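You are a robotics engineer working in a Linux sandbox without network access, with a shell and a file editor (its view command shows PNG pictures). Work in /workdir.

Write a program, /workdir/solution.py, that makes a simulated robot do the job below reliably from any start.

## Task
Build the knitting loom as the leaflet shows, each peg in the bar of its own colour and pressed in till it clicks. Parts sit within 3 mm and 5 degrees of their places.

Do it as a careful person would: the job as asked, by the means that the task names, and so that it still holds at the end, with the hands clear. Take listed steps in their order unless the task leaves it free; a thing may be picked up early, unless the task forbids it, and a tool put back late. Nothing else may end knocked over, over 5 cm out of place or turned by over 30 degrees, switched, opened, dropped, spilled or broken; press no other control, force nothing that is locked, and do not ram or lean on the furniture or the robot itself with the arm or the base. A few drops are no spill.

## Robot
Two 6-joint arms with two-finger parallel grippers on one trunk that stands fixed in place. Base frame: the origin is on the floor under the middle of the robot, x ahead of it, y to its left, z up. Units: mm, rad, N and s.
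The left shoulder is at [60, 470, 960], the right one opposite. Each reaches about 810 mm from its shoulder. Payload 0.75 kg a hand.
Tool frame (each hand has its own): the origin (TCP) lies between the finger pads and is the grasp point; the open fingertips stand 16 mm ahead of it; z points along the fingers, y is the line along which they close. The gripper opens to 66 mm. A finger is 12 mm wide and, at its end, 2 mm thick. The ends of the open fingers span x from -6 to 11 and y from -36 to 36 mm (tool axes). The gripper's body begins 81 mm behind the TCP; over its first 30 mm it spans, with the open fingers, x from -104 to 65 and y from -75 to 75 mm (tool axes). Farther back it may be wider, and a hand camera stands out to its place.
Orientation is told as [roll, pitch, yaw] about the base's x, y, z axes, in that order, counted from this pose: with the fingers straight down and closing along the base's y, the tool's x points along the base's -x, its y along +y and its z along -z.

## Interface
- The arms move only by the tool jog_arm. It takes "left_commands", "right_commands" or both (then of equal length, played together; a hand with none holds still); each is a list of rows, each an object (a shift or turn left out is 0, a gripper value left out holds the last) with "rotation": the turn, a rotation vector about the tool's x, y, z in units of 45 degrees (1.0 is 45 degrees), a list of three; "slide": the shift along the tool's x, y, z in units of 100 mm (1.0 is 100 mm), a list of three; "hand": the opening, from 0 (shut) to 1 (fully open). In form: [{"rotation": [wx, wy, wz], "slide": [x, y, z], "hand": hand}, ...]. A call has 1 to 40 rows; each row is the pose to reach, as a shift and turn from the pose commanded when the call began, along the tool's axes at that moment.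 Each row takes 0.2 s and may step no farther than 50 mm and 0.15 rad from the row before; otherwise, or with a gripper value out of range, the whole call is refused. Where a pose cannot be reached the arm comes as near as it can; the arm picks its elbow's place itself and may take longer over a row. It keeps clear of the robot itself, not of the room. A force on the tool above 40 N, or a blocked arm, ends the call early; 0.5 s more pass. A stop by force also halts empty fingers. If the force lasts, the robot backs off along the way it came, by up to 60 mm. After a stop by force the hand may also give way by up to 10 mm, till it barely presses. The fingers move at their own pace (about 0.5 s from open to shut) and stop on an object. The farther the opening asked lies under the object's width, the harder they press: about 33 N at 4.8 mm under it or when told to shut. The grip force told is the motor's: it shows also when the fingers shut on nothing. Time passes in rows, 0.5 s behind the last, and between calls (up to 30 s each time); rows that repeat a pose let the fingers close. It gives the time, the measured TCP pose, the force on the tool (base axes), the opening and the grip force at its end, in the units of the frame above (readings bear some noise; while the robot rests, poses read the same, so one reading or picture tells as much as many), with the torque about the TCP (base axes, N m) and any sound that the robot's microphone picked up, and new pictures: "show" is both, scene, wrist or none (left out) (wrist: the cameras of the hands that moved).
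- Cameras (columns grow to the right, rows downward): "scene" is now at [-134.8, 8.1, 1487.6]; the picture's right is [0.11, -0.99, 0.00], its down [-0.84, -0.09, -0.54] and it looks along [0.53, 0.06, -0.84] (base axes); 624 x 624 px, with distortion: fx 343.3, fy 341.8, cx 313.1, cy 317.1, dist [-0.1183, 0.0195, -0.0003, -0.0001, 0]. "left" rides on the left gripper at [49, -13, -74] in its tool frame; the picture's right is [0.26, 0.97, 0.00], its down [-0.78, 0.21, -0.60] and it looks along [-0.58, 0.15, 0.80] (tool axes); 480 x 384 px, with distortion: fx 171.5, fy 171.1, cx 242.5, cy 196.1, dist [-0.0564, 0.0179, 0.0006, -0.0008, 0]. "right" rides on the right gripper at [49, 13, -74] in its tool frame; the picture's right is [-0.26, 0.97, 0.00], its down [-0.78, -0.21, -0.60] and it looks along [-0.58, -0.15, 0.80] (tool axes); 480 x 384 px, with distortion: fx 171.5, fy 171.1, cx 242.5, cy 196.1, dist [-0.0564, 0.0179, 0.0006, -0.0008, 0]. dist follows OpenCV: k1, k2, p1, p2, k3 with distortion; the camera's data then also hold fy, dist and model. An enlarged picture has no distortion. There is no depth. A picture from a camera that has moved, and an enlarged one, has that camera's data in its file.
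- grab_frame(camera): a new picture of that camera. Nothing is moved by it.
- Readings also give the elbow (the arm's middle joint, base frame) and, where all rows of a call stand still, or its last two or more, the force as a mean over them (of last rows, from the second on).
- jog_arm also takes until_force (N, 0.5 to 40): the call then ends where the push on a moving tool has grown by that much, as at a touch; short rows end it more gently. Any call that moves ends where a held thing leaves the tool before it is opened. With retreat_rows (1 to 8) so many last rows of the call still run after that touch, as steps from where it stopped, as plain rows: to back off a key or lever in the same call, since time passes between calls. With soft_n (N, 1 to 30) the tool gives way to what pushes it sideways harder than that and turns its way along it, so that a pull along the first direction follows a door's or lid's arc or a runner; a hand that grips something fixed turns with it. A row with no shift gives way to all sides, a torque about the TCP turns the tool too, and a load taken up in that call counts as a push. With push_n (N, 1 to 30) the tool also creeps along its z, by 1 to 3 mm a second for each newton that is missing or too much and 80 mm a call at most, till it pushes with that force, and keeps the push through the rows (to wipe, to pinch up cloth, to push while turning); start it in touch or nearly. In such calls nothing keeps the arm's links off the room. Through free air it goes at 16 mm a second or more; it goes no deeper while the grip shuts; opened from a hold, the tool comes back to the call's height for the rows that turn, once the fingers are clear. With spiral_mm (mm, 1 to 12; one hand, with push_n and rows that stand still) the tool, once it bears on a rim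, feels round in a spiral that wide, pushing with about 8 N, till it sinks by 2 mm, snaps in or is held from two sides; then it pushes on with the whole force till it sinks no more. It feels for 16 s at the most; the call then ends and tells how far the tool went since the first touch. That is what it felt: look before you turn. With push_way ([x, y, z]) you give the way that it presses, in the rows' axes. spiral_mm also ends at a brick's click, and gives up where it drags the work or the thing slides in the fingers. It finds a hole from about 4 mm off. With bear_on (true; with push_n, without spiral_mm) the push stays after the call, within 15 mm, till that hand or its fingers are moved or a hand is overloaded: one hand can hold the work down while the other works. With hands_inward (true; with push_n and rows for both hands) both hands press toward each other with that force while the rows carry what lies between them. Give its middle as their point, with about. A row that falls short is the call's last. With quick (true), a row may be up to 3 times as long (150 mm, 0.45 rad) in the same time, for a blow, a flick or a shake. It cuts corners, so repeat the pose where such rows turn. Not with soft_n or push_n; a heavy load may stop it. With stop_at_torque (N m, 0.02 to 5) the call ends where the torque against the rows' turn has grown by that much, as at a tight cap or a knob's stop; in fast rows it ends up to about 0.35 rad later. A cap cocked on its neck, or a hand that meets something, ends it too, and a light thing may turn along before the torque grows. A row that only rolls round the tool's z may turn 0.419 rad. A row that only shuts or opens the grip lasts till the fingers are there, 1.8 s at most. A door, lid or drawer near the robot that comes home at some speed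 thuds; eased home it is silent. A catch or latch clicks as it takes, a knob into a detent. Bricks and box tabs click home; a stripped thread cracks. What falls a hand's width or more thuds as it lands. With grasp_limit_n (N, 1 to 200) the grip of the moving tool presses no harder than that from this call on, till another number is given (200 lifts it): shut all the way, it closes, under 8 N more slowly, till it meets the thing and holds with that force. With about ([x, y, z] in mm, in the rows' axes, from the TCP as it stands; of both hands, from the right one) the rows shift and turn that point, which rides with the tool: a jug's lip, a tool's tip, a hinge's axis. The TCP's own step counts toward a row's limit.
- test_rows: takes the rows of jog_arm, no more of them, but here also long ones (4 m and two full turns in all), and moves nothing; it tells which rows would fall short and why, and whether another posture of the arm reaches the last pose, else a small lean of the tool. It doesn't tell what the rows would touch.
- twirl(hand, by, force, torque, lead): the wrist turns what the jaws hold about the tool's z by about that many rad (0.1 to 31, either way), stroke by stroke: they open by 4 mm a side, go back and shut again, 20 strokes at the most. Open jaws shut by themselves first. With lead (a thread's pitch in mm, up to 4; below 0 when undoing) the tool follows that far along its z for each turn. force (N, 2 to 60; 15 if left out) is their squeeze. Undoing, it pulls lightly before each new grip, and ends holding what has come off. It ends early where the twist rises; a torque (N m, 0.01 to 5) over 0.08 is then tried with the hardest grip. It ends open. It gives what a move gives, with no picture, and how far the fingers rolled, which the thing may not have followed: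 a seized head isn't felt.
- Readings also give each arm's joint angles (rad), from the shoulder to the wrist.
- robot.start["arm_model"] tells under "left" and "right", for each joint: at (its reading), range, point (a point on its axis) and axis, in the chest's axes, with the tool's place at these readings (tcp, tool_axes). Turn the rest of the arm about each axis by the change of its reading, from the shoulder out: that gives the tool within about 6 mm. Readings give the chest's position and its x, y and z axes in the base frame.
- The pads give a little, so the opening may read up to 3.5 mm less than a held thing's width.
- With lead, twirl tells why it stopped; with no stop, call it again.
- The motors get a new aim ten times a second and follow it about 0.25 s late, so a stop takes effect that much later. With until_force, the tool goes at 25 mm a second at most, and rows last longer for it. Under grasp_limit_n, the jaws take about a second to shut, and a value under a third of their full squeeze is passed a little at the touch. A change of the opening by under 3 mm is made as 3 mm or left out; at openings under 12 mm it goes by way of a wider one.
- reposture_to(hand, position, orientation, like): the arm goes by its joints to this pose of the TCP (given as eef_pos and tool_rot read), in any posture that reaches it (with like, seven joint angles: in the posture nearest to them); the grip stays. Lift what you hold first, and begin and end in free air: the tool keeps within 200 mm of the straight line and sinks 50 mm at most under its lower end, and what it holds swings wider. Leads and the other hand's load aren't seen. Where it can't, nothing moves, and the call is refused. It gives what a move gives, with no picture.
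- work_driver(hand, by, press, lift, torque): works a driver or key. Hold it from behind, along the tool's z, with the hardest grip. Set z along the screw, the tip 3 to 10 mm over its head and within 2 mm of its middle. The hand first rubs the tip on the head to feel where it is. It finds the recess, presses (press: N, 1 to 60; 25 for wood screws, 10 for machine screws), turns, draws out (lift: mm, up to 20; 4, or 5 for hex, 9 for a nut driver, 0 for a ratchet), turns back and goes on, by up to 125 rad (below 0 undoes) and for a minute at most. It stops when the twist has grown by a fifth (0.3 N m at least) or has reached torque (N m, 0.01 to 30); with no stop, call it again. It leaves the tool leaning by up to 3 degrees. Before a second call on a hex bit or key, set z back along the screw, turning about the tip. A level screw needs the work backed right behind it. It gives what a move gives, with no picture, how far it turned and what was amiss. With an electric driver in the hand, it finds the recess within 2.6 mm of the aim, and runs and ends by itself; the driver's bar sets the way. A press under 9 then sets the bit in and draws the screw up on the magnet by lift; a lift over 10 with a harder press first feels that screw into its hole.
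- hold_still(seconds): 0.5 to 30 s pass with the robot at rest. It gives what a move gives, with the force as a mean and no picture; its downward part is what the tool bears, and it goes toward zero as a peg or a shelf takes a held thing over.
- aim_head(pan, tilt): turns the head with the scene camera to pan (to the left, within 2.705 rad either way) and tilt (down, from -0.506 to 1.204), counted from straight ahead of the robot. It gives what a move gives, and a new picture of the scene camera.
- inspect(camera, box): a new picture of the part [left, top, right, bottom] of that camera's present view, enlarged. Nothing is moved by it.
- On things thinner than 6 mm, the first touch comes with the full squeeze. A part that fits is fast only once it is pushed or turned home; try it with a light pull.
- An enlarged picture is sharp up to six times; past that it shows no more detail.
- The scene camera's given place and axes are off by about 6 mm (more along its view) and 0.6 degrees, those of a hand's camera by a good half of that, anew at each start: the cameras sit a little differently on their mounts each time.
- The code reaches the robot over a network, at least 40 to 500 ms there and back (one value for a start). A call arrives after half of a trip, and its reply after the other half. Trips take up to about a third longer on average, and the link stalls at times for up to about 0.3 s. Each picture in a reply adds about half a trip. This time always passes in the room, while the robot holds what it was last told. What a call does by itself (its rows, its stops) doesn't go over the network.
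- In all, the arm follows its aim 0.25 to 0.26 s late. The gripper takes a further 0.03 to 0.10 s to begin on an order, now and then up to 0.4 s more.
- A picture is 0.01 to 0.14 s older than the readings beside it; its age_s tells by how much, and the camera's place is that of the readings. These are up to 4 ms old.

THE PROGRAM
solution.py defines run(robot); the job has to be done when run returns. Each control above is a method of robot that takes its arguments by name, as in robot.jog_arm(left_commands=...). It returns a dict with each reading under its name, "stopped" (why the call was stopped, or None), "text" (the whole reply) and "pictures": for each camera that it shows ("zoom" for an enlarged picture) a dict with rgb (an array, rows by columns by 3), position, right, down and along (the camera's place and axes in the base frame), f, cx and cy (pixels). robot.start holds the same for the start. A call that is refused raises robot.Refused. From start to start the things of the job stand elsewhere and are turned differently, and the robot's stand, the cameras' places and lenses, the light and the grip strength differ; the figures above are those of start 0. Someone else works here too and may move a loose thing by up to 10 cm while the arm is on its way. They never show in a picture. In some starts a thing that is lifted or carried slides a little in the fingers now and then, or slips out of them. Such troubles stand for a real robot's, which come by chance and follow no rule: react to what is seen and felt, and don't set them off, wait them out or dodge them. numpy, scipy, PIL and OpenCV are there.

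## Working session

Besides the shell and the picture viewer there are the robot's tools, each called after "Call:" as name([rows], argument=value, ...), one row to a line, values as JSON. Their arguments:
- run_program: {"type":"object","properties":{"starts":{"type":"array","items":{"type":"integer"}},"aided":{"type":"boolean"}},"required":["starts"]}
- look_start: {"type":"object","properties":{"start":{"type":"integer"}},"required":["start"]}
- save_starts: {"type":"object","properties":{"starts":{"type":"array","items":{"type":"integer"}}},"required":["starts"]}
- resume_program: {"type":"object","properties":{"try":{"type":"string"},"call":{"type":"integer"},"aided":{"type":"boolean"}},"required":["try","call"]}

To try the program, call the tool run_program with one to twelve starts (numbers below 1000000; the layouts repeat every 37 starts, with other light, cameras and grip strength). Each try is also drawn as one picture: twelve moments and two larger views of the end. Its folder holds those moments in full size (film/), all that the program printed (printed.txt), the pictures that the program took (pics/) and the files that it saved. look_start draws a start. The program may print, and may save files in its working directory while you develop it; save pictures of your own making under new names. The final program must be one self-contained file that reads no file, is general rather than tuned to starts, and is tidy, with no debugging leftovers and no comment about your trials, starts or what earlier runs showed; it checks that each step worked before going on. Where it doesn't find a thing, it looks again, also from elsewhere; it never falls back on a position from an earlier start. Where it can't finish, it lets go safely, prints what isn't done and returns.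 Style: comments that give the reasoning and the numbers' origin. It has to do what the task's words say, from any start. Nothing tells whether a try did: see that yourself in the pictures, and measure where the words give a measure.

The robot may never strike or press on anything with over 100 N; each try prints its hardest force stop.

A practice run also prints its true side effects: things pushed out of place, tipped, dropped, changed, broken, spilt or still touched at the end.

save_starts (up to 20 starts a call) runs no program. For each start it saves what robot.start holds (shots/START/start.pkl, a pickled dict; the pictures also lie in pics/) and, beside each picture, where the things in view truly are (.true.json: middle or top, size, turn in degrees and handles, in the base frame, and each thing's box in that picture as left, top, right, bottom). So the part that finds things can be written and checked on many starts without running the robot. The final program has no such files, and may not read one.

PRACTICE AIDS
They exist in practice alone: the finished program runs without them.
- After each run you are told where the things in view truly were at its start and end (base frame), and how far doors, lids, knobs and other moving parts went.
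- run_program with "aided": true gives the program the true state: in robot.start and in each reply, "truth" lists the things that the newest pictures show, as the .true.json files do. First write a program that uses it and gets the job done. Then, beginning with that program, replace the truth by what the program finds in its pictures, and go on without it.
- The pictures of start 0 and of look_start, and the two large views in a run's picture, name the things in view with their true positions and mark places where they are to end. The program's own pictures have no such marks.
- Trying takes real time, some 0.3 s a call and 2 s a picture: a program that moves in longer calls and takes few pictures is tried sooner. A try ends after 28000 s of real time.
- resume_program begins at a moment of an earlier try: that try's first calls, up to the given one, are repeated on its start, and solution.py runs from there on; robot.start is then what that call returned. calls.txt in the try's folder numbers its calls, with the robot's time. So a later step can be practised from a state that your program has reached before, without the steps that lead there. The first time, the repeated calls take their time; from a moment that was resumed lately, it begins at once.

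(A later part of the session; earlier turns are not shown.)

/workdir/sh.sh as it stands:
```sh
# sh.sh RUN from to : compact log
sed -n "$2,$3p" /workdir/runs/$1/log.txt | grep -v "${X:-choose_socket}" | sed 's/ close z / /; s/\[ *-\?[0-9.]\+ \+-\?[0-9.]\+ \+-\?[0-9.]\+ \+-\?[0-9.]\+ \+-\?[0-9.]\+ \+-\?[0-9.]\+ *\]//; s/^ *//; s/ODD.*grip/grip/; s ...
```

View /workdir/m.png

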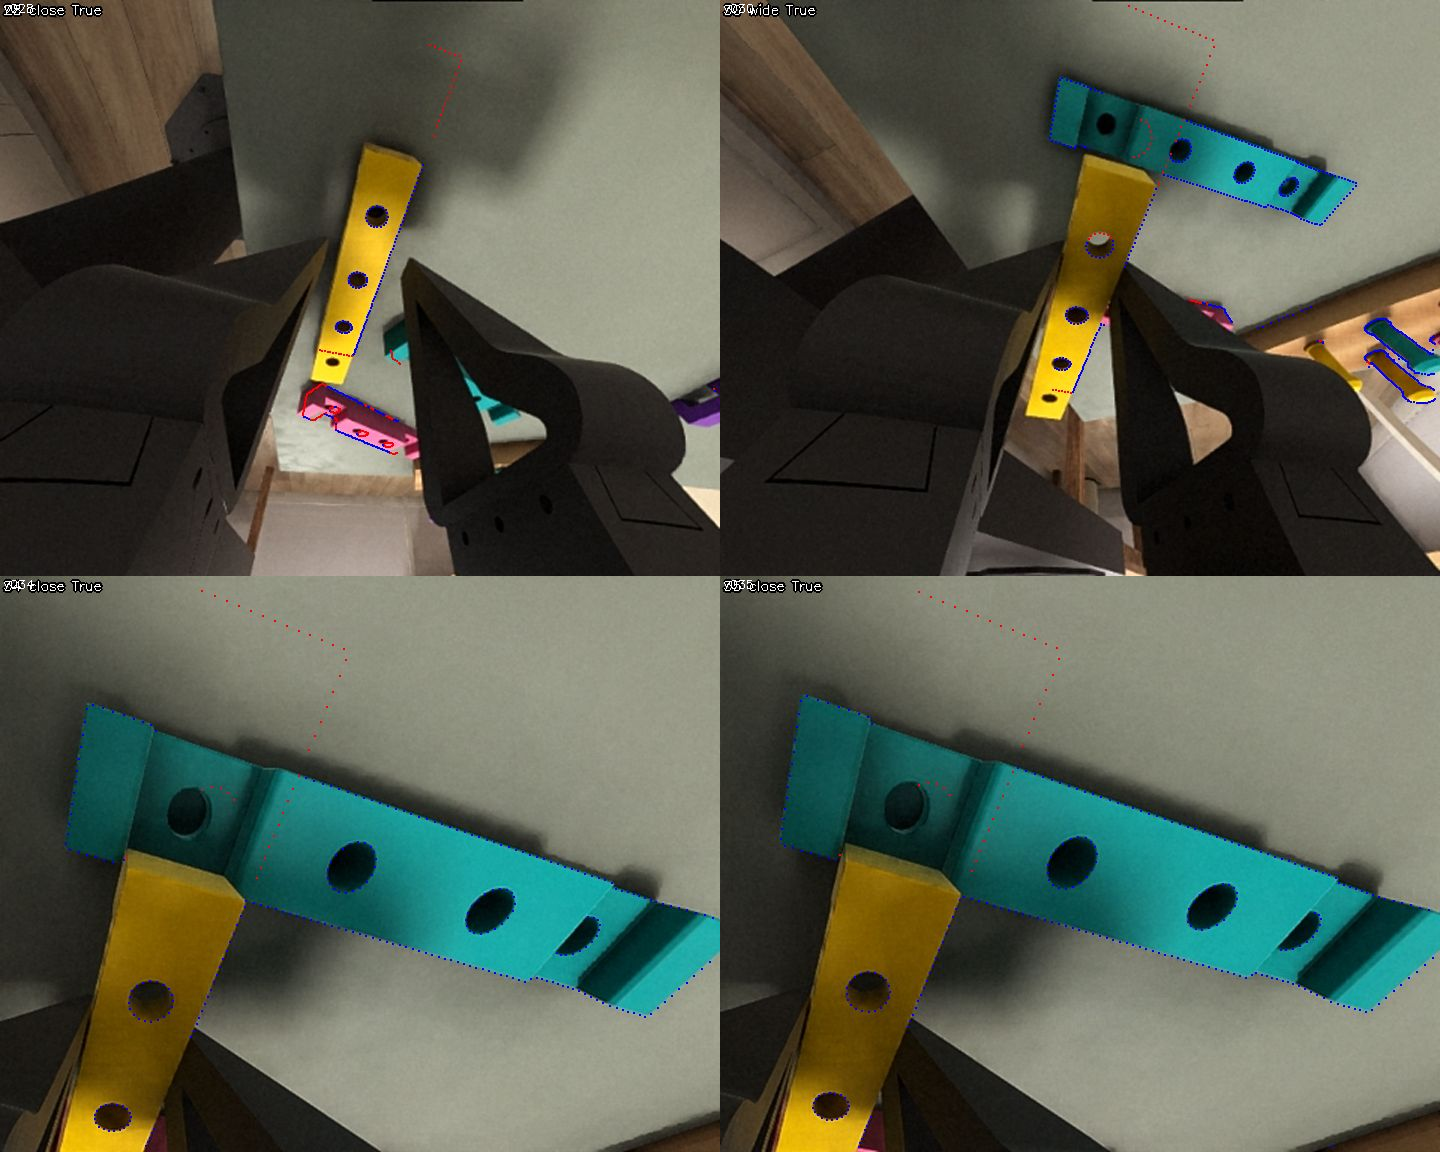

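```bash
cd /workdir; sh sh.sh 038_start117 82 140 | grep -v '^v.*OK'; echo; sh sh.sh 038_start120 150 192; sh sh.sh 038_start120 285 318 | grep -v '^v.*OK'
```

```text
miss 1.19 h6.7 a0.2 F[ 2. -4. 4.] w18.8 lag[-1.7 3.5 -7. ] 
miss 1.16 h6.4 a0.5 F[ 2. -4. 2.] w18.8 lag[-1.4 2.9 -7.2] 
miss 0.33 h5.1 a0.3 F[ 2. -4. 3.] w18.8 lag[-1.4 2.9 -6.7] 
miss 0.44 h1.8 a0.5 F[-1. 2. 4.] w18.8 lag[-1.4 2.9 -6.7] 
survey c101 t171
check_bars [1, 2] 2.81 0.21 81.01 156.49 
pick_bar c105 t177 yellow bar
choose_bar_grasp left [ 3. 0. 20.] z[ 0. 0. -1.] y[0. 1. 0.] True strain 0.0 
miss 0.31 h22.3 a0.4 F[ 2. -3. 4.] w31.8 lag[-2.5 3.2 -6.5] 
miss 1.88 h-0.6 a0.6 F[ 1. -1. 4.] w31.8 lag[-2.5 3.2 -6.5] 
seek_held 210:0.94 [ 1.11 0.13 19.1 ] x[-57.3 -0.25 -0.17] z[ 0.17 0.15 -57.3 ] w18.8 
lay c115 t194 left
miss 0.76 h21.7 a0.2 F[ 2. -3. 3.] w18.8 lag[-2.3 1.9 -7.5] 
miss 1.13 h12.4 a0.1 F[ 1. -4. 3.] w18.8 lag[-2.3 1.9 -7.5] 
notch_offset 1.05 
notch_offset 1.13 
miss 4.17 h21.3 a1.6 F[ 1. -3. 3.] w18.8 lag[-2.4 2. -7.3] 
miss 1.02 h22.9 a0.2 F[ 2. -2. 2.] w18.8 lag[-1.9 2.1 -7.7] 
miss 0.77 h21.5 a0.2 F[ 2. -4. 3.] w18.8 lag[-2.1 2.3 -7.2] 
miss 0.61 h12.6 a0.2 F[ 3. -3. 3.] w18.8 lag[-2.1 2.3 -7.2] 
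notch_offset 0.44 
notch_offset 0.69 
miss 0.48 h8.7 a0.2 F[-2. 3. 8.] w18.8 lag[-2.1 2.3 -7.2] 
notch_offset 0.30 
miss 0.93 h23.2 a0.1 F[ 1. -3. 4.] w18.8 lag[-1.9 2.4 -7.8] 
miss 0.63 h21.0 a0.3 F[ 2. -3. 2.] w18.8 lag[-2.1 2.2 -7.2] 
miss 0.97 h12.5 a0.5 F[ 1. -3. 3.] w18.8 lag[-2.1 2.2 -7.2] 
notch_offset 0.29 
notch_offset 0.83 
miss 1.01 h8.5 a0.5 F[-2. 3. 8.] w18.8 lag[-2.1 2.2 -7.2] 
notch_offset 0.40 
PRINT Looking again: the yellow bar does not go into its place.
survey c143 t233
check_bars [1] 4.59 1.79 412.67 155.63 
choose_aside 340.0 208.0 -0.5 (0.5s)
lay c148 t241 left
locate (2.4s)

miss 1.13 h21.5 a0.2 F[ 1. -2. 3.] w18.8 lag[-2.5 3. -5.4] 
v058 c169 l OK tealbarb 272:0.98 purplebb 127:0.98 grip [ 2.6 -0. 17.9] [ 1. 0. -57.]
miss 0.44 h24.0 a0.2 F[ 1. -2. 3.] w18.8 lag[-2.7 3.1 -6.1] 
v059 c171 l OK tealbarb 244:0.98 purplebb 146:0.95 grip [ 2.6 0. 17.9] [ 0. 0. -57.]
miss 0.64 h11.9 a0.3 F[ 1. -1. 3.] w18.8 lag[-2.7 3.1 -6.1] 
notch_offset 0.70 
notch_offset 1.89 
v060 c174 l OK tealbarb 265:0.99 purplebb 142:0.95 grip [ 2.6 -0. 17.9] [ 1. 0. -57.]
miss 0.85 h22.3 a0.1 F[ 1. -2. 2.] w18.8 lag[-2.7 3.3 -6.2] 
v061 c176 l OK tealbarb 275:0.96 purplebb 152:0.88 grip [ 2.5 -0. 17.9] [ 1. 0. -57.]
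miss 1.32 h20.9 a0.1 F[ 2. -2. 2.] w18.8 lag[-2.9 2.7 -5.7] 
v062 c178 l OK tealbarb 264:0.98 purplebb 138:0.97 grip [ 2.5 0. 17.9] [ 0. 0. -57.]
miss 0.53 h22.3 a0.4 F[ 1. -3. 2.] w18.8 lag[-2.8 2.5 -5.8] 
v063 c180 l OK tealbarb 234:0.98 purplebb 136:0.95 grip [ 2.6 -0. 17.9] [ 1. 0. -57.]
miss 1.39 h10.8 a0.1 F[-3. 2. 3.] w18.8 lag[-2.8 2.5 -5.8] 
notch_offset 0.56 
notch_offset 2.66 
v064 c183 l OK tealbarb 279:0.97 purplebb 154:0.89 grip [ 2.6 -0. 18. ] [ 1. 0. -57.]
miss 0.91 h23.0 a0.5 F[ 1. -2. 3.] w18.8 lag[-3. 2.9 -6.2] 
v065 c185 l OK tealbarb 273:0.98 purplebb 140:0.96 grip [ 2.5 -0. 17.9] [ 1. 0. -57.]
miss 1.21 h21.6 a0.2 F[ 1. -2. 3.] w18.8 lag[-3.4 3. -5.9] 
v066 c187 l OK tealbarb 272:0.98 purplebb 139:0.95 grip [ 2.5 -0. 17.9] [ 1. 0. -57.]
miss 0.88 h22.9 a0.2 F[ 1. -2. 3.] w18.8 lag[-3.1 2.7 -6.3] 
v067 c189 l OK tealbarb 245:0.98 purplebb 142:0.93 grip [ 2.6 -0. 17.9] [ 0. 0. -57.]
miss 1.68 h11.0 a0.6 F[-2. 3. 2.] w18.8 lag[-3.1 2.7 -6.3] 
notch_offset 1.08 
notch_offset 2.96 
v068 c192 l OK tealbarb 267:0.99 purplebb 136:0.96 grip [ 2.6 -0. 17.9] [ 1. 0. -57.]
miss 1.48 h22.7 a0.5 F[ 1. -1. 2.] w18.8 lag[-2.7 3.1 -6.5] 
v069 c194 l OK tealbarb 270:0.99 purplebb 148:0.92 grip [ 2.5 -0. 17.9] [ 1. 0. -57.]
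miss 0.68 h21.9 a0.4 F[ 1. -2. 2.] w18.8 lag[-2.4 3.1 -6.4] 
v070 c196 l OK tealbarb 238:0.96 purplebb 144:0.96 grip [ 2.6 -0.1 17.9] [ 1. 0. -57.]
miss 0.38 h12.2 a0.3 F[ 0. -1. 2.] w18.8 lag[-2.4 3.1 -6.4] 
notch_offset 1.18 
notch_offset 1.81 
PRINT Looking again: the purple bar does not go into its place.
survey c197 t310
v071 c201 h wide z OK tealbarb 256:0.92 pinkbarb 259:0.89 yellowbb 271:0.91 racka 1708:0.85 
v072 c202 h OK tealbarb 255:0.99 pinkbarb 258:0.93 yellowbb 274:0.91 racka 283:0.88 ODD racka 283:0.88 
check_bars [1] 2.03 2.98 0.38 473.65 
choose_aside 352.0 232.0 179.3 (0.5s)
lay c202 t318 left
locate (4.0s)
miss 0.72 h21.3 a0.2 F[ 1. -2. 2.] w18.8 lag[-2.5 2.5 -6.2] 
miss 2.10 h11.2 a0.5 F[-4. 4. 2.] w18.8 lag[-2.5 2.5 -6.2] 
notch_offset 1.61 
notch_offset 2.87 
miss 0.50 h22.5 a0.2 F[ 1. -2. 3.] w18.8 lag[-2.7 2.5 -6.4] 
miss 0.33 h11.5 a0.2 F[-0. -0. 2.] w18.8 lag[-2.7 2.5 -6.4] 
notch_offset 1.41 
notch_offset 1.49 
miss 0.90 h22.8 a0.2 F[ 1. -2. 2.] w18.8 lag[-2.8 2.4 -6.7] 
miss 0.66 h21.7 a0.2 F[ 1. -2. 2.] w18.8 lag[-2.5 2.2 -6.5] 
miss 2.04 h10.7 a0.7 F[-4. 3. 2.] w18.8 lag[-2.5 2.2 -6.5] 
notch_offset 1.59 
notch_offset 2.93 
miss 1.79 h22.4 a0.2 F[ 1. -2. 2.] w18.8 lag[-2.7 2.8 -6.5] 
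miss 0.82 h22.5 a0.1 F[ 1. -3. 4.] w18.8 lag[-2.4 2.8 -6.8] 
miss 1.71 h11.7 a0.5 F[-2. 1. 2.] w18.8 lag[-2.4 2.8 -6.8] 
notch_offset 0.85 
notch_offset 3.25 
PRINT Looking again: the purple bar does not go into its place.
survey c329 t517
check_bars [1] 3.29 4.19 0.11 472.34 
choose_aside 352.0 232.0 179.5 (0.5s)
```

```bash
cd /workdir && wc -l src/*.py && cat build.sh && cat drops.py && ls runs | tail -5
```

```text
   97 src/a_geom.py
  235 src/b_shapes.py
  274 src/c_vision.py
  250 src/d_hand.py
  312 src/e_bench.py
  254 src/f_plan.py
  464 src/g_build.py
 1886 total
# usage: build.sh [dev files...]  -> solution.py
cd /workdir; cat src/[a-z]_*.py "$@" > solution.py; cat src/[a-z]_*.py > prog.py
_mo=Builder.move_over; CNT={'peg':0,'bar':0}; DROPS={}
def move_over(self,hand,goal,focus,opening=None):
    if not DROPS:
        DROPS['rng']=r=np.random.default_rng(int(abs(sum(SPY[0].start['left_eef_pos']))*10)+SEED)
        DROPS['bar']=[r.integers(1,7)] if r.random()<BARP else []; DROPS['peg']=[r.integers(1,4),r.integers(5,8),r.integers(10,12)][:NPEG]; L('DROPS',DROPS['bar'],DROPS['peg'])
    if hand.held:
        kind='peg' if hand.held in self.bench.pegs else 'bar'; CNT[kind]+=1
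        if CNT[kind] in DROPS[kind] and hand.located:
            f=float(np.clip(DROPS['rng'].uniform(-.1,1.1),0,1)); start,end=hand.pose,shift(45*UP)@goal
            safe=self.bench.height_over(start[:3,3],end[:3,3],90)+(45 if kind=='peg' else 25)+12
            mid=nudged(start,difference(end,start)*f)
            hand.travel(*[shift(max(safe-T[2,3],0)*UP)@T for T in(start,mid)]); L('DROP',hand.held.name,'f %.2f'%f,hand.pose[:3,3],'c',SPY[0].n)
            if kind=='peg' and DROPS['rng'].random()<.7: hand.send([hand.command@pose(turn(np.r_[DROPS['rng'].normal(0,.15,2),0]))])
            hand.set_opening(hand.opening+8); hand.set_opening(0)
    return _mo(self,hand,goal,focus,opening)
Builder.move_over=move_over
SEED,BARP,NPEG=1,0,3
_hl=Builder.holes_left
Builder.holes_left=lambda self,panels=PEG_PANELS:_hl(self,[p for p in panels if p is not PEG_PANELS[2]])
038_start118
038_start119
038_start120
038_start124
038_start129
```

```bash
cd /workdir && cat src/a_geom.py src/b_shapes.py src/c_vision.py
```

```text
"""Builds the knitting loom: four notched bars joined to a square, then twelve pegs.

The arms are soft and their readings are off by millimetres and degrees, so nothing is
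done blind: the outlines of the known shapes are fitted to the hand camera's pictures,
which gives the held part and its goal in one frame, and the hand is corrected until
they agree. Lengths are in mm, angles in rad, poses are 4 x 4 matrices.
"""
from copy import copy
from itertools import product

import cv2
import numpy as np

# ---------------------------------------------------------------- geometry

TABLE = 740.0                       # height of the table top
UP = np.array([0.0, 0.0, 1.0])
FINGERS_DOWN = np.diag([-1.0, 1.0, -1.0])   # the tool's axes at roll = pitch = yaw = 0


def turn(vector):
    """Rotation matrix of a rotation vector."""
    return cv2.Rodrigues(np.asarray(vector, float))[0]


def turn_vector(R):
    """Rotation vector of a rotation matrix (exact for the smallest turns too)."""
    sine = np.array([R[2, 1] - R[1, 2], R[0, 2] - R[2, 0], R[1, 0] - R[0, 1]]) / 2
    size, cosine = np.linalg.norm(sine), (np.trace(R[:3, :3]) - 1) / 2
    if cosine < -0.9:
        return cv2.Rodrigues(np.ascontiguousarray(R[:3, :3]))[0].ravel()
    return sine * np.arctan2(size, cosine) / max(size, 1e-12)


def pose(R=np.eye(3), p=(0, 0, 0)):
    T = np.eye(4)
    T[:3, :3], T[:3, 3] = R, p
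    return T


def shift(*p):
    return pose(p=np.ravel(p))


def flat(x, y, yaw):
    """Pose of a thing that lies on the table."""
    return pose(turn(UP * yaw), (x, y, TABLE))


HALF_TURN = pose(turn(UP * np.pi))


def inverse(T):
    return np.linalg.inv(T)


def apply(T, points):
    return np.asarray(points, float) @ T[:3, :3].T + T[:3, 3]


def nudged(T, change):
    """T shifted by change[:3] and turned about its own origin by change[3:] (base axes)."""
    return pose(turn(change[3:]) @ T[:3, :3], T[:3, 3] + change[:3])


def difference(A, B):
    """The change that nudges B onto A."""
    return np.r_[A[:3, 3] - B[:3, 3], turn_vector(A[:3, :3] @ B[:3, :3].T)]


def unit(v):
    return v / np.maximum(np.linalg.norm(v, axis=-1, keepdims=True), 1e-12)


def dot(a, b):
    return (a * b).sum(-1)


def heading(v):
    return np.arctan2(v[1], v[0])


def wrap(angle, period=2 * np.pi):
    return (angle + period / 2) % period - period / 2


def from_axes(axes, position):
    """Pose from three axes that were rounded, squared up again."""
    u, _, vt = np.linalg.svd(np.array(axes, float).T)
    return pose(u @ vt, position)


def tool_turn(yaw, tilt):
    """Fingers pointing down, then swung out towards yaw by tilt; the camera hangs low."""
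    return turn(UP * yaw) @ turn([0, -tilt, 0]) @ FINGERS_DOWN


# ---------------------------------------------------------------- shapes
# Sizes were measured in enlarged hand-camera pictures. Each shape tells which lines of
# sight it blocks, and lists points of its outline as seen from an eye: rows of
# [point, tangent, outward direction, is the rim of a hole].

TEAL, PINK, YELLOW, PURPLE, WOOD, DARK, UNKNOWN = range(1, 8)
NAMES = {TEAL: "teal", PINK: "pink", YELLOW: "yellow", PURPLE: "purple"}
BAR_LENGTH, BAR_WIDTH, BAR_HEIGHT = 132.0, 20.0, 18.0
HOLES = (-45.0, -15.0, 15.0, 45.0)  # along a bar; the outer two lie in the notches
SPAN = 90.0                         # between the notches, and so between parallel bars
RACK_LENGTH, RACK_WIDTH, RACK_HEIGHT = 214.0, 68.0, 20.0
PIN, PEG_LENGTH = 14.0, 47.4        # a peg's origin is the tip of its pin
SLOTS = [shift(36.0 * (i - 2.5), y, RACK_HEIGHT - PIN) for y in (19.0, -19.0) for i in range(6)]
SOCKETS = [shift(x, 0, BAR_HEIGHT - PIN) for x in HOLES]    # a peg's pose, home in a bar
LYING = pose(turn([0, 1.55, 0]), (-PEG_LENGTH / 2, 0, 5.6))     # and on collar and head, along x
PAD = np.array([3.0, 0.0, 9.0])     # the middle of the fingertips' pads, in the tool's frame


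def passes_through(normals, limits, eye, points):
    """Which lines from the eye to the points cross the solid normals @ p <= limits."""
    rate, room = (points - eye) @ normals.T, limits - normals @ eye
    at = room / np.where(abs(rate) < 1e-9, 1e-9, rate)
    enter = np.where(rate <= -1e-9, at, 0).max(1)
    leave = np.where(rate > -1e-9, at, 1).min(1)
    return np.maximum(enter, 0) < np.minimum(leave, 1)


def signed_distance(beyond):
    """From how far a point lies beyond a solid's faces in each direction; below 0 inside."""
    return np.linalg.norm(np.maximum(beyond, 0), axis=-1) + np.minimum(beyond.max(-1), 0)


class Prism:
    """A side profile (x, z), drawn out across y, with holes from above."""

    def __init__(self, colour, profile, width, blocks, holes=(), spacing=1.5):
        self.colour, half = colour, width / 2
        self.blocks = [(np.array([x0, -half, z0]), np.array([x1, half, z1]))
                       for x0, x1, z0, z1 in blocks]
        corners = np.array([(x, 0, z) for x, z in profile], float)
        following = np.roll(corners, -1, 0)
        self.centre = (corners.min(0) + corners.max(0)) / 2
        self.radius = np.hypot(np.linalg.norm(corners - self.centre, axis=1).max(), half)
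        across = np.array([0.0, 1.0, 0.0])
        normals = np.cross(across, unit(following - corners))
        normals *= np.sign(np.cross(following, corners)[:, 1].sum())    # point them outward
        creases = []                # start, end and the normals of the two faces
        for i, (a, b) in enumerate(zip(corners, following)):
            creases += [(a + s * half * across, b + s * half * across, normals[i], s * across)
                        for s in (-1, 1)]
            if dot(normals[i - 1], b - a) < 0:
                creases.append((a - half * across, a + half * across, normals[i - 1], normals[i]))
        rows = []
        for a, b, first, second in creases:
            count = int(max(1, np.linalg.norm(b - a) // spacing))
            rows += [np.r_[a + (b - a) * (j + 0.5) / count, unit(b - a), first, second]
                     for j in range(count)]
        self.creases = np.array(rows)
        ring = [np.array([np.cos(a), np.sin(a), 0]) for a in np.arange(20) * np.pi / 10]
        self.rims = np.array([np.r_[hole + 4.15 * u, np.cross(UP, u), -u, 1]
                              for hole in holes for u in ring]).reshape(-1, 10)

    def blocks_sight(self, eye, points):
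        faces = np.r_[np.eye(3), -np.eye(3)]
        return np.any([passes_through(faces, np.r_[high, -low] - 0.15, eye, points)
                       for low, high in self.blocks], 0)

    def outline(self, eye):
        point, tangent, first, second = np.split(self.creases, 4, 1)
        facing = np.array([dot(unit(eye - point), normal) for normal in (first, second)])
        # A face seen at under 4 degrees mirrors the table, and its far edge is lost.
        edge = (facing.min(0) <= 0) & (facing.max(0) > 0.07)
        return np.r_[np.c_[point, tangent, first + second, 0 * point[:, 0]][edge], self.rims]

    def distance(self, points):
        return np.min([signed_distance(np.maximum(low - points, points - high))
                       for low, high in self.blocks], 0)


def bar_shape(colour):
    """Teal and pink lie with their notches up, yellow and purple with them down."""
    end, top, floor, half, chamfer = BAR_LENGTH / 2, BAR_HEIGHT, BAR_HEIGHT / 2, 10.5, 1.0
    profile = [(-end, 0), (end, 0), (end, top)]
    for x in (SPAN / 2, -SPAN / 2):
        profile += [(x + half + chamfer, top), (x + half, top - chamfer), (x + half, floor),
                    (x - half, floor), (x - half, top - chamfer), (x - half - chamfer, top)]
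    profile.append((-end, top))
    inner, outer = SPAN / 2 - half - chamfer / 2, SPAN / 2 + half + chamfer / 2
    blocks = [(-end, end, 0, floor), (-end, -outer, 0, top), (-inner, inner, 0, top),
              (outer, end, 0, top)]
    holes = [np.array([x, 0, top]) for x in HOLES]
    if colour in (YELLOW, PURPLE):
        profile = [(x, top - z) for x, z in profile]
        blocks = [(x0, x1, top - z1, top - z0) for x0, x1, z0, z1 in blocks]
    else:
        holes[0][2] = holes[3][2] = floor
    return Prism(colour, profile, BAR_WIDTH, blocks, holes)


def rack_shape():
    end, top = RACK_LENGTH / 2, RACK_HEIGHT
    return Prism(WOOD, [(-end, 0), (end, 0), (end, top), (-end, top)], RACK_WIDTH,
                 [(-end, end, 0, top)], [apply(slot, PIN * UP) for slot in SLOTS], 3.0)


class PegShape:
    """Pin, collar, shaft and head, as (height, radius) turned about z."""
    PROFILE = np.array([(0, 2.4), (1.6, 3.7), (PIN, 3.7), (PIN, 5.9), (16.6, 5.9), (17.5, 4.9),
                        (40, 4.9), (42.2, 6.5), (45, 6.5), (PEG_LENGTH, 4.1)])
    colour, centre, radius = UNKNOWN, UP * PEG_LENGTH / 2, PEG_LENGTH / 2 + 1

    def __init__(self):
        cones = np.c_[self.PROFILE[:-1], self.PROFILE[1:]]
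        self.cones = cones[cones[:, 2] > cones[:, 0]]

    def blocks_sight(self, eye, points):
        z0, r0, z1, r1 = self.cones.T
        ray, slope = points - eye, (r1 - r0) / (z1 - z0)
        rise = np.where(abs(ray[:, 2:]) < 1e-9, 1e-9, ray[:, 2:])
        ends = (z0 + 0.02 - eye[2]) / rise, (z1 - 0.02 - eye[2]) / rise
        low, high = np.maximum(np.minimum(*ends), 0), np.minimum(np.maximum(*ends), 1)
        # Along a ray, distance from the axis squared less radius squared is a parabola.
        start, growth = r0 - 0.1 + slope * (eye[2] - z0), slope * rise
        a = dot(ray[:, :2], ray[:, :2])[:, None] - growth ** 2
        b = (ray[:, :2] @ eye[:2])[:, None] - start * growth
        c = eye[:2] @ eye[:2] - start ** 2
        vertex = np.clip(-b / np.where(abs(a) < 1e-9, 1e-9, a), low, high)
        least = np.min([a * t * t + 2 * b * t + c for t in (low, high, vertex)], 0)
        return ((low < high) & (least < 0)).any(1)

    def outline(self, eye):
        angles = np.arange(36) * np.pi / 18
        out = np.c_[np.cos(angles), np.sin(angles), 0 * angles]
        steps = unit(np.diff(np.r_[[(0, 0)], self.PROFILE, [(PEG_LENGTH, 0)]], axis=0))
        normals = out * steps[:, :1, None] - UP * steps[:, 1:, None]
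        point = out * self.PROFILE[:, 1:, None] + UP * self.PROFILE[:, :1, None]
        edge = (dot(eye - point, normals[:-1]) > 0) != (dot(eye - point, normals[1:]) > 0)
        rows = [np.concatenate([point, np.broadcast_to(np.cross(UP, out), point.shape),
                                normals[:-1] + normals[1:]], 2)[edge]]
        for z0, r0, z1, r1 in self.cones:
            grazing = (r0 + (r1 - r0) / (z1 - z0) * (eye[2] - z0)) / max(np.hypot(*eye[:2]), 1e-6)
            if abs(grazing) < 1:
                count = int(np.ceil((z1 - z0) / 0.8))
                t = (np.arange(count)[:, None] + 0.5) / count
                for angle in heading(eye) + np.arccos(grazing) * np.array([-1, 1]):
                    u = np.array([np.cos(angle), np.sin(angle), 0])
                    line = u * (r1 - r0) + UP * (z1 - z0)
                    rows.append(np.c_[u * r0 + UP * z0 + line * t, 0 * t + unit(line), 0 * t + u])
        rows = np.vstack(rows)
        return np.c_[rows, np.zeros(len(rows))]

    def distance(self, points):
        """Signed, to a cylinder as wide as the head."""
        return signed_distance(np.stack([np.hypot(points[..., 0], points[..., 1]) - 6.5,
                                         abs(points[..., 2] - PEG_LENGTH / 2) - PEG_LENGTH / 2], -1))


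def peg_at(middle, axis):
    """A peg's pose from its middle and the way to its head; x points down, as in LYING."""
    across = unit(np.cross(UP + (1e-3, 0, 0), axis))
    return from_axes([np.cross(across, axis), across, axis], middle - axis * PEG_LENGTH / 2)


class FingerShape:
    """The two wedge-shaped fingers in the tool's frame, at a given opening."""
    colour, centre, radius = DARK, np.zeros(3), 150.0
    TIP, BACK, FRONT, THICK = 16.0, -1.8, 7.6, 3.4      # the tip's z, its x from-to, its y
    BACK_SLOPE, FRONT_SLOPE, INNER_SLOPE, OUTER_SLOPE = 0.37, 0.21, 0.11, 0.41

    def __init__(self, opening):
        self.half = opening / 2

    def section(self, s):
        """x from-to and outer y of a finger, s behind its tip."""
        return (self.BACK - self.BACK_SLOPE * s, self.FRONT + self.FRONT_SLOPE * s,
                self.half + self.THICK + self.OUTER_SLOPE * s)

    def blocks_sight(self, eye, points):
        wedge = np.array([(0, 0, 1), (0, -1, 0), (-1, 0, self.BACK_SLOPE),
                          (1, 0, self.FRONT_SLOPE), (0, 1, self.OUTER_SLOPE)])
        back, front, outer = self.section(self.TIP)
        root = np.r_[np.eye(3), -np.eye(3)]     # the bulge where a finger is mounted
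        solids = ((wedge, np.array([self.TIP, -self.half, -back, front, outer]) - 0.2),
                  (root, np.array([29, self.half + 31, -43, 35, -self.half - 3, 90])))
        return np.any([passes_through(faces * (1, s, 1), limits, eye, points)
                       for faces, limits in solids for s in (-1, 1)], 0)

    def surface(self):
        """Points on the fingers, the camera and the gripper's body, to test for room."""
        points = []
        for s in np.arange(0, 81, 4):
            back, front, outer = self.section(s)
            inner = self.half + self.INNER_SLOPE * s
            points += [(x, sign * y, self.TIP - s) for x in np.linspace(back, front, 4)
                       for y in np.linspace(inner, outer, 4) for sign in (-1, 1)]
        points += [(x, y, -81) for x in np.linspace(-104, 65, 15) for y in np.linspace(-75, 75, 13)]
        return np.array(points + [(x, y, -70) for x in (40, 50, 60) for y in range(-30, 31, 10)])

    def outline(self, eye):
        (back, front, outer), (back2, front2, outer2) = self.section(0), self.section(20)
        inner, z = self.half, self.TIP
        lines = np.array([
            [(back, inner, z), (front, inner, z), (0, -1, 1)],
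            [(back, inner, z), (back2, inner + 20 * self.INNER_SLOPE, z - 20), (0, -1, 0)],
            [(front, outer, z), (front2, outer2, z - 20), (1, 0, 1)]])
        return np.array([np.r_[a + (b - a) * t, unit(b - a), out, 0]
                         for a, b, out in np.r_[lines, lines * (1, -1, 1)]
                         for t in np.linspace(0.12, 0.88, 12)])


class Part:
    """A shape at a pose, and the part that it stands in or is joined to."""

    def __init__(self, shape, T, host=None):
        self.shape, self.colour, self.T, self.host = shape, shape and shape.colour, T, host
        self.perched = False                    # has it fallen onto something else?
        self.tally = np.zeros((2, 2, 2))        # of the last fit; see support()

    @property
    def root(self):
        return self.host.root if self.host else self

    @property
    def middle(self):
        return apply(self.T, self.shape.centre)

    @property
    def name(self):
        kind = "peg" if isinstance(self.shape, PegShape) else "bar"
        return f"{NAMES[self.colour]} {kind}" if self.colour in NAMES else "rack"

    def distance(self, points):
        return self.shape.distance(apply(inverse(self.T), points))


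# ---------------------------------------------------------------- vision

# The shares of red, green and blue in each label's colour.
TINTS = np.array([(0.35, 0.35, 0.30), (0.09, 0.46, 0.45), (0.51, 0.21, 0.28), (0.55, 0.41, 0.04),
                  (0.36, 0.16, 0.48), (0.45, 0.33, 0.22), (0.33, 0.33, 0.33), (0.33, 0.33, 0.33)])


def classify(image):
    """A colour label for each pixel; the table's greyish green stays 0."""
    hsv = cv2.cvtColor(cv2.GaussianBlur(image, (0, 0), 0.6) / 255, cv2.COLOR_RGB2HSV)
    hue, saturation, value = cv2.split(hsv)
    chroma = saturation * value
    labels = np.zeros(hue.shape, np.uint8)
    labels[(value < 0.3) & (chroma < 0.13)] = DARK
    # Later rules win. Shade, glare and the light thrown back by the rack all shift a colour.
    for label, low, high, least_saturation, least_chroma in (
            (WOOD, 15, 48, 0.25, 0.12), (WOOD, 48, 72, 0.2, 0.16), (TEAL, 135, 205, 0.3, 0.05),
            (YELLOW, 41, 70, 0.48, 0.2), (YELLOW, 33, 70, 0.68, 0.1), (PURPLE, 250, 328, 0.35, 0.045),
            (PINK, 328, 368, 0.4, 0.09), (PINK, 310, 368, 0.2, 0.22)):
        labels[((hue - low) % 360 < high - low) & (saturation > least_saturation)
               & (chroma > least_chroma)] = label
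    return labels


class View:
    """One picture with its lens; T is the camera's pose, as reported until it is set."""

    def __init__(self, picture, gain=1.0):
        self.image = (picture["rgb"] * gain).astype(np.float32)
        self.light, self.labels = self.image ** 1.7, classify(self.image)
        self.size = np.array(self.labels.shape[::-1])
        self.focal = np.array([picture["f"], picture.get("fy", picture["f"])])
        self.middle = np.array([picture["cx"], picture["cy"]])
        self.distortion = picture.get("dist", np.zeros(5))
        self.T = from_axes([picture["right"], picture["down"], picture["along"]],
                           picture["position"])

    def project(self, points):
        """Pixels of points in the base frame; what is behind the camera lands outside."""
        local = apply(inverse(self.T), points)
        x, y = (local[..., i] / np.maximum(local[..., 2], 1e-3) for i in (0, 1))
        k1, k2, p1, p2 = self.distortion[:4]
        r2 = np.minimum(x * x + y * y, 4.0)
        k = 1 + k1 * r2 + k2 * r2 * r2
        bent = np.stack([x * k + 2 * p1 * x * y + p2 * (r2 + 2 * x * x),
                         y * k + 2 * p2 * x * y + p1 * (r2 + 2 * y * y)], -1)
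        return np.where(local[..., 2:] > 20, bent * self.focal + self.middle, -1e3)

    def labels_at(self, pixels):
        """Outside the picture counts as DARK: hidden, like what is behind the robot."""
        return cv2.remap(self.labels, np.clip(pixels, -1e3, 1e4).astype(np.float32), None,
                         cv2.INTER_NEAREST, borderValue=DARK)


def white_balance(view):
    """Gains that give the table one standard colour, whatever the light and the camera."""
    pixels = view.project(np.array([[(x, y, TABLE) for x in range(290, 680, 15)
                                     for y in range(-90, 220, 15)]]))
    column, row = pixels[view.labels_at(pixels) != DARK].round().astype(int).T
    if len(row) < 50:
        return np.ones(3)
    return np.array([160, 160, 140]) / np.median(view.image[row, column], 0)


def hidden_by(part, eye, points):
    centre, rays = apply(part.T, part.shape.centre) - eye, unit(points - eye)
    near = centre @ centre - (rays @ centre) ** 2 < part.shape.radius ** 2
    hidden = np.zeros(len(points), bool)
    if near.any():
        back = inverse(part.T)
        hidden[near] = part.shape.blocks_sight(apply(back, eye), apply(back, points[near]))
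    return hidden


def edge_strength(shades, rim, faint):
    """Shadows change the light and not the hue, so hue weighs more; a hole is only darker."""
    change = shades[:, 11:-9] - shades[:, 9:-11]
    grey = change.mean(2)
    strength = np.sqrt(((change - grey[..., None]) ** 2).sum(2) + 0.3 * grey ** 2)
    strength[rim], strength[faint] = 1.7 * np.maximum(-grey[rim], 0), 1.7 * abs(grey[faint])
    return strength


def find_edges(view, parts, screens, reach):
    """Seeks each visible point of the parts' outlines up to reach pixels across the outline.

    Gives the part's index, the point in its frame, the pixel found, the normal in the
    picture and whether an edge was found. Screens only hide things."""
    eye, rows = view.T[:3, 3], []
    for i, part in enumerate(parts):
        edge = part.shape.outline(apply(inverse(part.T), eye))
        R = part.T[:3, :3]
        rows.append(np.c_[edge[:, :3], apply(part.T, edge[:, :3]), edge[:, 3:6] @ R.T,
                          edge[:, 6:9] @ R.T, edge[:, 9], np.full((len(edge), 2), (i, part.colour))])
    rows = np.vstack(rows)
    pixel = view.project(rows[:, 3:6])
    rows = rows[((pixel > 3) & (pixel < view.size - 4)).all(1) & ((rows[:, 12] == 0) | (reach <= 4))]
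    local, point, tangent, out = np.split(rows[:, :12], 4, 1)
    rim, index, colour = rows[:, 12] > 0, *rows[:, 13:].T.astype(int)
    side = unit(np.cross(point - eye, tangent))
    side *= np.sign(dot(side, out))[:, None]
    # Against a thing of the same colour just behind it, an outline shows faintly or not at all.
    beside = point + side * np.linalg.norm(point - eye, axis=1)[:, None] * 1.5 / view.focal[0]
    keep, faint = colour != UNKNOWN, np.zeros(len(rows), bool)
    for other in list(parts) + list(screens):
        keep[keep] = ~hidden_by(other, eye, point[keep])
        alike = keep & ~rim & (colour == other.colour)
        faint[alike] |= hidden_by(other, eye, eye + 3 * (beside[alike] - eye))
    keep &= ~faint | (reach <= 4) & np.array([isinstance(part.shape, PegShape) for part in parts])[index]
    local, point, tangent, side, rim, faint, index, colour = (
        a[keep] for a in (local, point, tangent, side, rim, faint, index, colour))
    pixel = view.project(point)
    if not keep.any():
        return index, local, pixel, pixel, rim
    normal = unit(view.project(point + 0.1 * tangent) - pixel)[:, ::-1] * (1, -1)
    normal *= np.sign(dot(normal, view.project(point + 0.1 * side) - pixel))[:, None]

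    # Half-pixel samples across the outline, with 5 pixels to spare at both ends.
    offsets = np.arange(-reach - 5, reach + 5.1, 0.5)
    grid = (pixel[:, None] + offsets[:, None] * normal[:, None]).astype(np.float32)
    along = np.float32(normal[:, None, ::-1] * (1, -1))
    shades, light = (np.mean([cv2.remap(image, grid + step * along, None, cv2.INTER_CUBIC,
                                        borderMode=cv2.BORDER_REPLICATE) for step in (-1, 0, 1)], 0)
                     for image in (view.image, view.light))
    labels, offsets = view.labels_at(grid), offsets[10:-10]
    strength = edge_strength(shades, rim, faint)
    own = labels == colour[:, None]
    # A part's glow tints the table beside it, and the rack's glow turns a peg's side grey;
    # still the inner side of a true edge is the nearer to the part's colour.
    away = np.linalg.norm((shades + 10) / (shades + 10).sum(2, keepdims=True) - TINTS[colour, None], axis=2)
    nearer = away[:, 6:-14] < away[:, 14:-6] - 0.04
    inside = own[:, 7:-13] | own[:, 4:-16] | own[:, :-20]
    inside |= (reach <= 4) & nearer & np.isin(labels[:, 6:-14], (0, DARK))
    outside = (rim | faint)[:, None] | ~own[:, 14:-6] | nearer
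    peak = np.zeros_like(inside)
    peak[:, 1:-1] = (strength[:, 1:-1] >= strength[:, :-2]) & (strength[:, 1:-1] > strength[:, 2:])
    score = (inside & outside & peak & (strength > 10)) * strength / (1 + (1.5 * offsets / reach) ** 2)
    # Part of the blur comes before the camera's gamma, which shifts an edge towards its dark
    # side. With a power of 1.7 undone, light and dark parts show their true size.
    exact = edge_strength(light, rim, faint)
    row, found = np.arange(len(score)), score.max(1) > 0
    near = np.clip(score.argmax(1)[:, None] + np.arange(-2, 3), 1, len(offsets) - 2)
    best = near[row, exact[row[:, None], near].argmax(1)]
    before, at, after = (exact[row, best + k] for k in (-1, 0, 1))
    offset = offsets[best] + 0.25 * np.clip((before - after) / np.minimum(before - 2 * at + after, -1e-6), -1, 1)
    offset *= found
    # Deep shade and the robot's black parts tell nothing; and where a finger begins just
    # beyond the edge, it may be the finger's own.
    keep = found | (colour == DARK) | ~faint & (shades[:, shades.shape[1] // 2 - 2].max(1) > 70)
    stride = 0.1 / dot(normal, view.project(point + 0.1 * side) - pixel)
    for screen in screens:
        keep &= ~hidden_by(screen, eye, point + side * (stride * (offset + 2))[:, None])
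    return tuple(a[keep] for a in (index, local, pixel + offset[:, None] * normal, normal, found))


class Freedom:
    """Lets parts move together in a fit: along and about the axes of a frame that rides
    with the first of them, each with the spread that is to be expected (0: not at all)."""

    def __init__(self, members, spread, frame=None):
        self.members, self.spread, self.moved = members, np.array(spread, float), np.zeros(6)
        self.anchor = np.eye(4) if frame is None else inverse(members[0].T) @ frame

    def slopes(self, points, gradients):
        frame = self.members[0].T @ self.anchor
        R, arms = frame[:3, :3], points - frame[:3, 3]
        return np.c_[gradients @ R, np.cross(arms, gradients) @ R] * self.spread

    def move(self, step):
        self.moved += step
        frame, step = self.members[0].T @ self.anchor, step * self.spread
        change = frame @ pose(turn(step[3:]), step[:3]) @ inverse(frame)
        for member in self.members:
            member.T = change @ member.T


def fit(view, parts, freedoms, reaches, screens=()):
    """Moves the parts till their outlines lie on the picture's edges, from coarse to fine."""
    for reach in reaches:
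        index, local, pixel, normal, found = find_edges(view, parts, screens, reach)
        member = [np.array([part in freedom.members for part in parts])[index, None]
                  for freedom in freedoms]
        for softening in (2.0, 1.4, 1.0, None):
            T = np.array([part.T for part in parts])[index]
            points = np.einsum("nij,nj->ni", T[:, :3, :3], local) + T[:, :3, 3]
            shown = view.project(points)
            miss = dot(shown - pixel, normal)
            if softening is None:
                break
            gradients = np.stack([dot(view.project(points + 0.01 * axis) - shown, normal) * 100
                                  for axis in np.eye(3)], 1)
            J = np.hstack([f.slopes(points, gradients) * m for f, m in zip(freedoms, member)])
            # Far misses are other edges and count little. Neighbouring points err alike,
            # so each is trusted a third as much as its scatter alone would say.
            scatter = max(0.25, reach / 6) * softening
            weight = found / (1 + (miss / scatter) ** 2) / (3 * scatter) ** 2
            step = -np.linalg.solve(J.T @ (J * weight[:, None]) + np.eye(J.shape[1]),
                                    J.T @ (weight * miss) + np.concatenate([f.moved for f in freedoms]))
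            for freedom, piece in zip(freedoms, step.reshape(-1, 6)):
                freedom.move(piece)
    # A point fits within 1 pixel or 0.35 mm. The tally sums the normals' outer products,
    # of the points that should show and of those that fit.
    fits = found & (abs(miss) < np.maximum(1.0, 0.35 * np.linalg.norm(gradients, axis=1)))
    for i, part in enumerate(parts):
        part.tally = np.array([normal[rows].T @ normal[rows] for rows in (index == i, (index == i) & fits)])


def seen(*parts):
    """How many points of these parts' outlines should have shown in the last fit."""
    return sum(part.tally[0].trace() for part in parts)


def support(*parts):
    """The share of those points that fit. A bar that has slid lengthwise still fits along
    its sides, so the share is taken in the direction of the picture where it is worst."""
    shown, good = sum(part.tally for part in parts)
    return np.linalg.eigvals(np.linalg.solve(shown + np.eye(2), good + 0.5 * np.eye(2))).real.min()


def shows(*parts):
    """In its place a part has 0.5 to 1, by blur and shade; out of it, 0.2 or less."""
    return seen(*parts) >= 20 and support(*parts) > 0.4


def rectangle(length, width, T=np.eye(4)):
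    def beyond(u, v):
        local = apply(inverse(T), np.dstack([u, v, 0 * u]))
        return np.maximum(abs(local[..., 0]) - length / 2, abs(local[..., 1]) - width / 2)
    return beyond


def discs(centres, radius):
    return lambda u, v: np.min([np.hypot(u - x, v - y) for x, y in centres], 0) - radius


def search(view, layers, size, centre, radius, yaw=0.0, known=()):
    """Poses of a thing on the table, within a quarter turn of yaw, the likeliest first.

    Each layer is (colours, height, distance from a figure, gap): laid onto the plane at that
    height, the picture should show the colours in the figure and others from gap beyond
    it, which allows for side faces and camera error. What is hidden, or is one of the known
    parts, counts nothing."""
    cell = 2.0

    def grid(half):
        steps = np.arange(-(half // cell), half // cell + 1) * cell
        return np.meshgrid(steps, steps)

    (x, y), (u, v) = grid(radius + size / 2), grid(size / 2 + 25)
    yaws = yaw + np.arange(-30, 30) * np.pi / 60
    scores = np.zeros((len(yaws),) + x.shape, np.float32)
    for colours, height, figure, gap in layers:
        plane = np.dstack([x + centre[0], y + centre[1], 0 * x + height])
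        labels = view.labels_at(view.project(plane))
        for part in known:
            labels[hidden_by(part, view.T[:3, 3], plane.reshape(-1, 3)).reshape(x.shape)] = DARK
        own = np.isin(labels, colours).astype(np.float32)
        other = (labels != DARK) - own
        for score, a in zip(scores, yaws):
            beyond = figure(u * np.cos(a) + v * np.sin(a), v * np.cos(a) - u * np.sin(a))
            core, ring = beyond < 0, (beyond > gap) & (beyond < gap + 12)
            core, ring = core / core.sum(), ring / ring.sum()
            score += (cv2.filter2D(own, -1, core - ring, borderType=cv2.BORDER_CONSTANT)
                      - 0.5 * cv2.filter2D(other, -1, core, borderType=cv2.BORDER_CONSTANT))
    best, way = scores.max(0), scores.argmax(0)
    best[np.hypot(x, y) > radius] = 0
    poses = []
    while best.max() > 0.15:
        at = np.unravel_index(best.argmax(), best.shape)
        poses.append(flat(x[at] + centre[0], y[at] + centre[1], yaws[way[at]]))
        best[np.hypot(x - x[at], y - y[at]) < 30] = 0
    return poses
```

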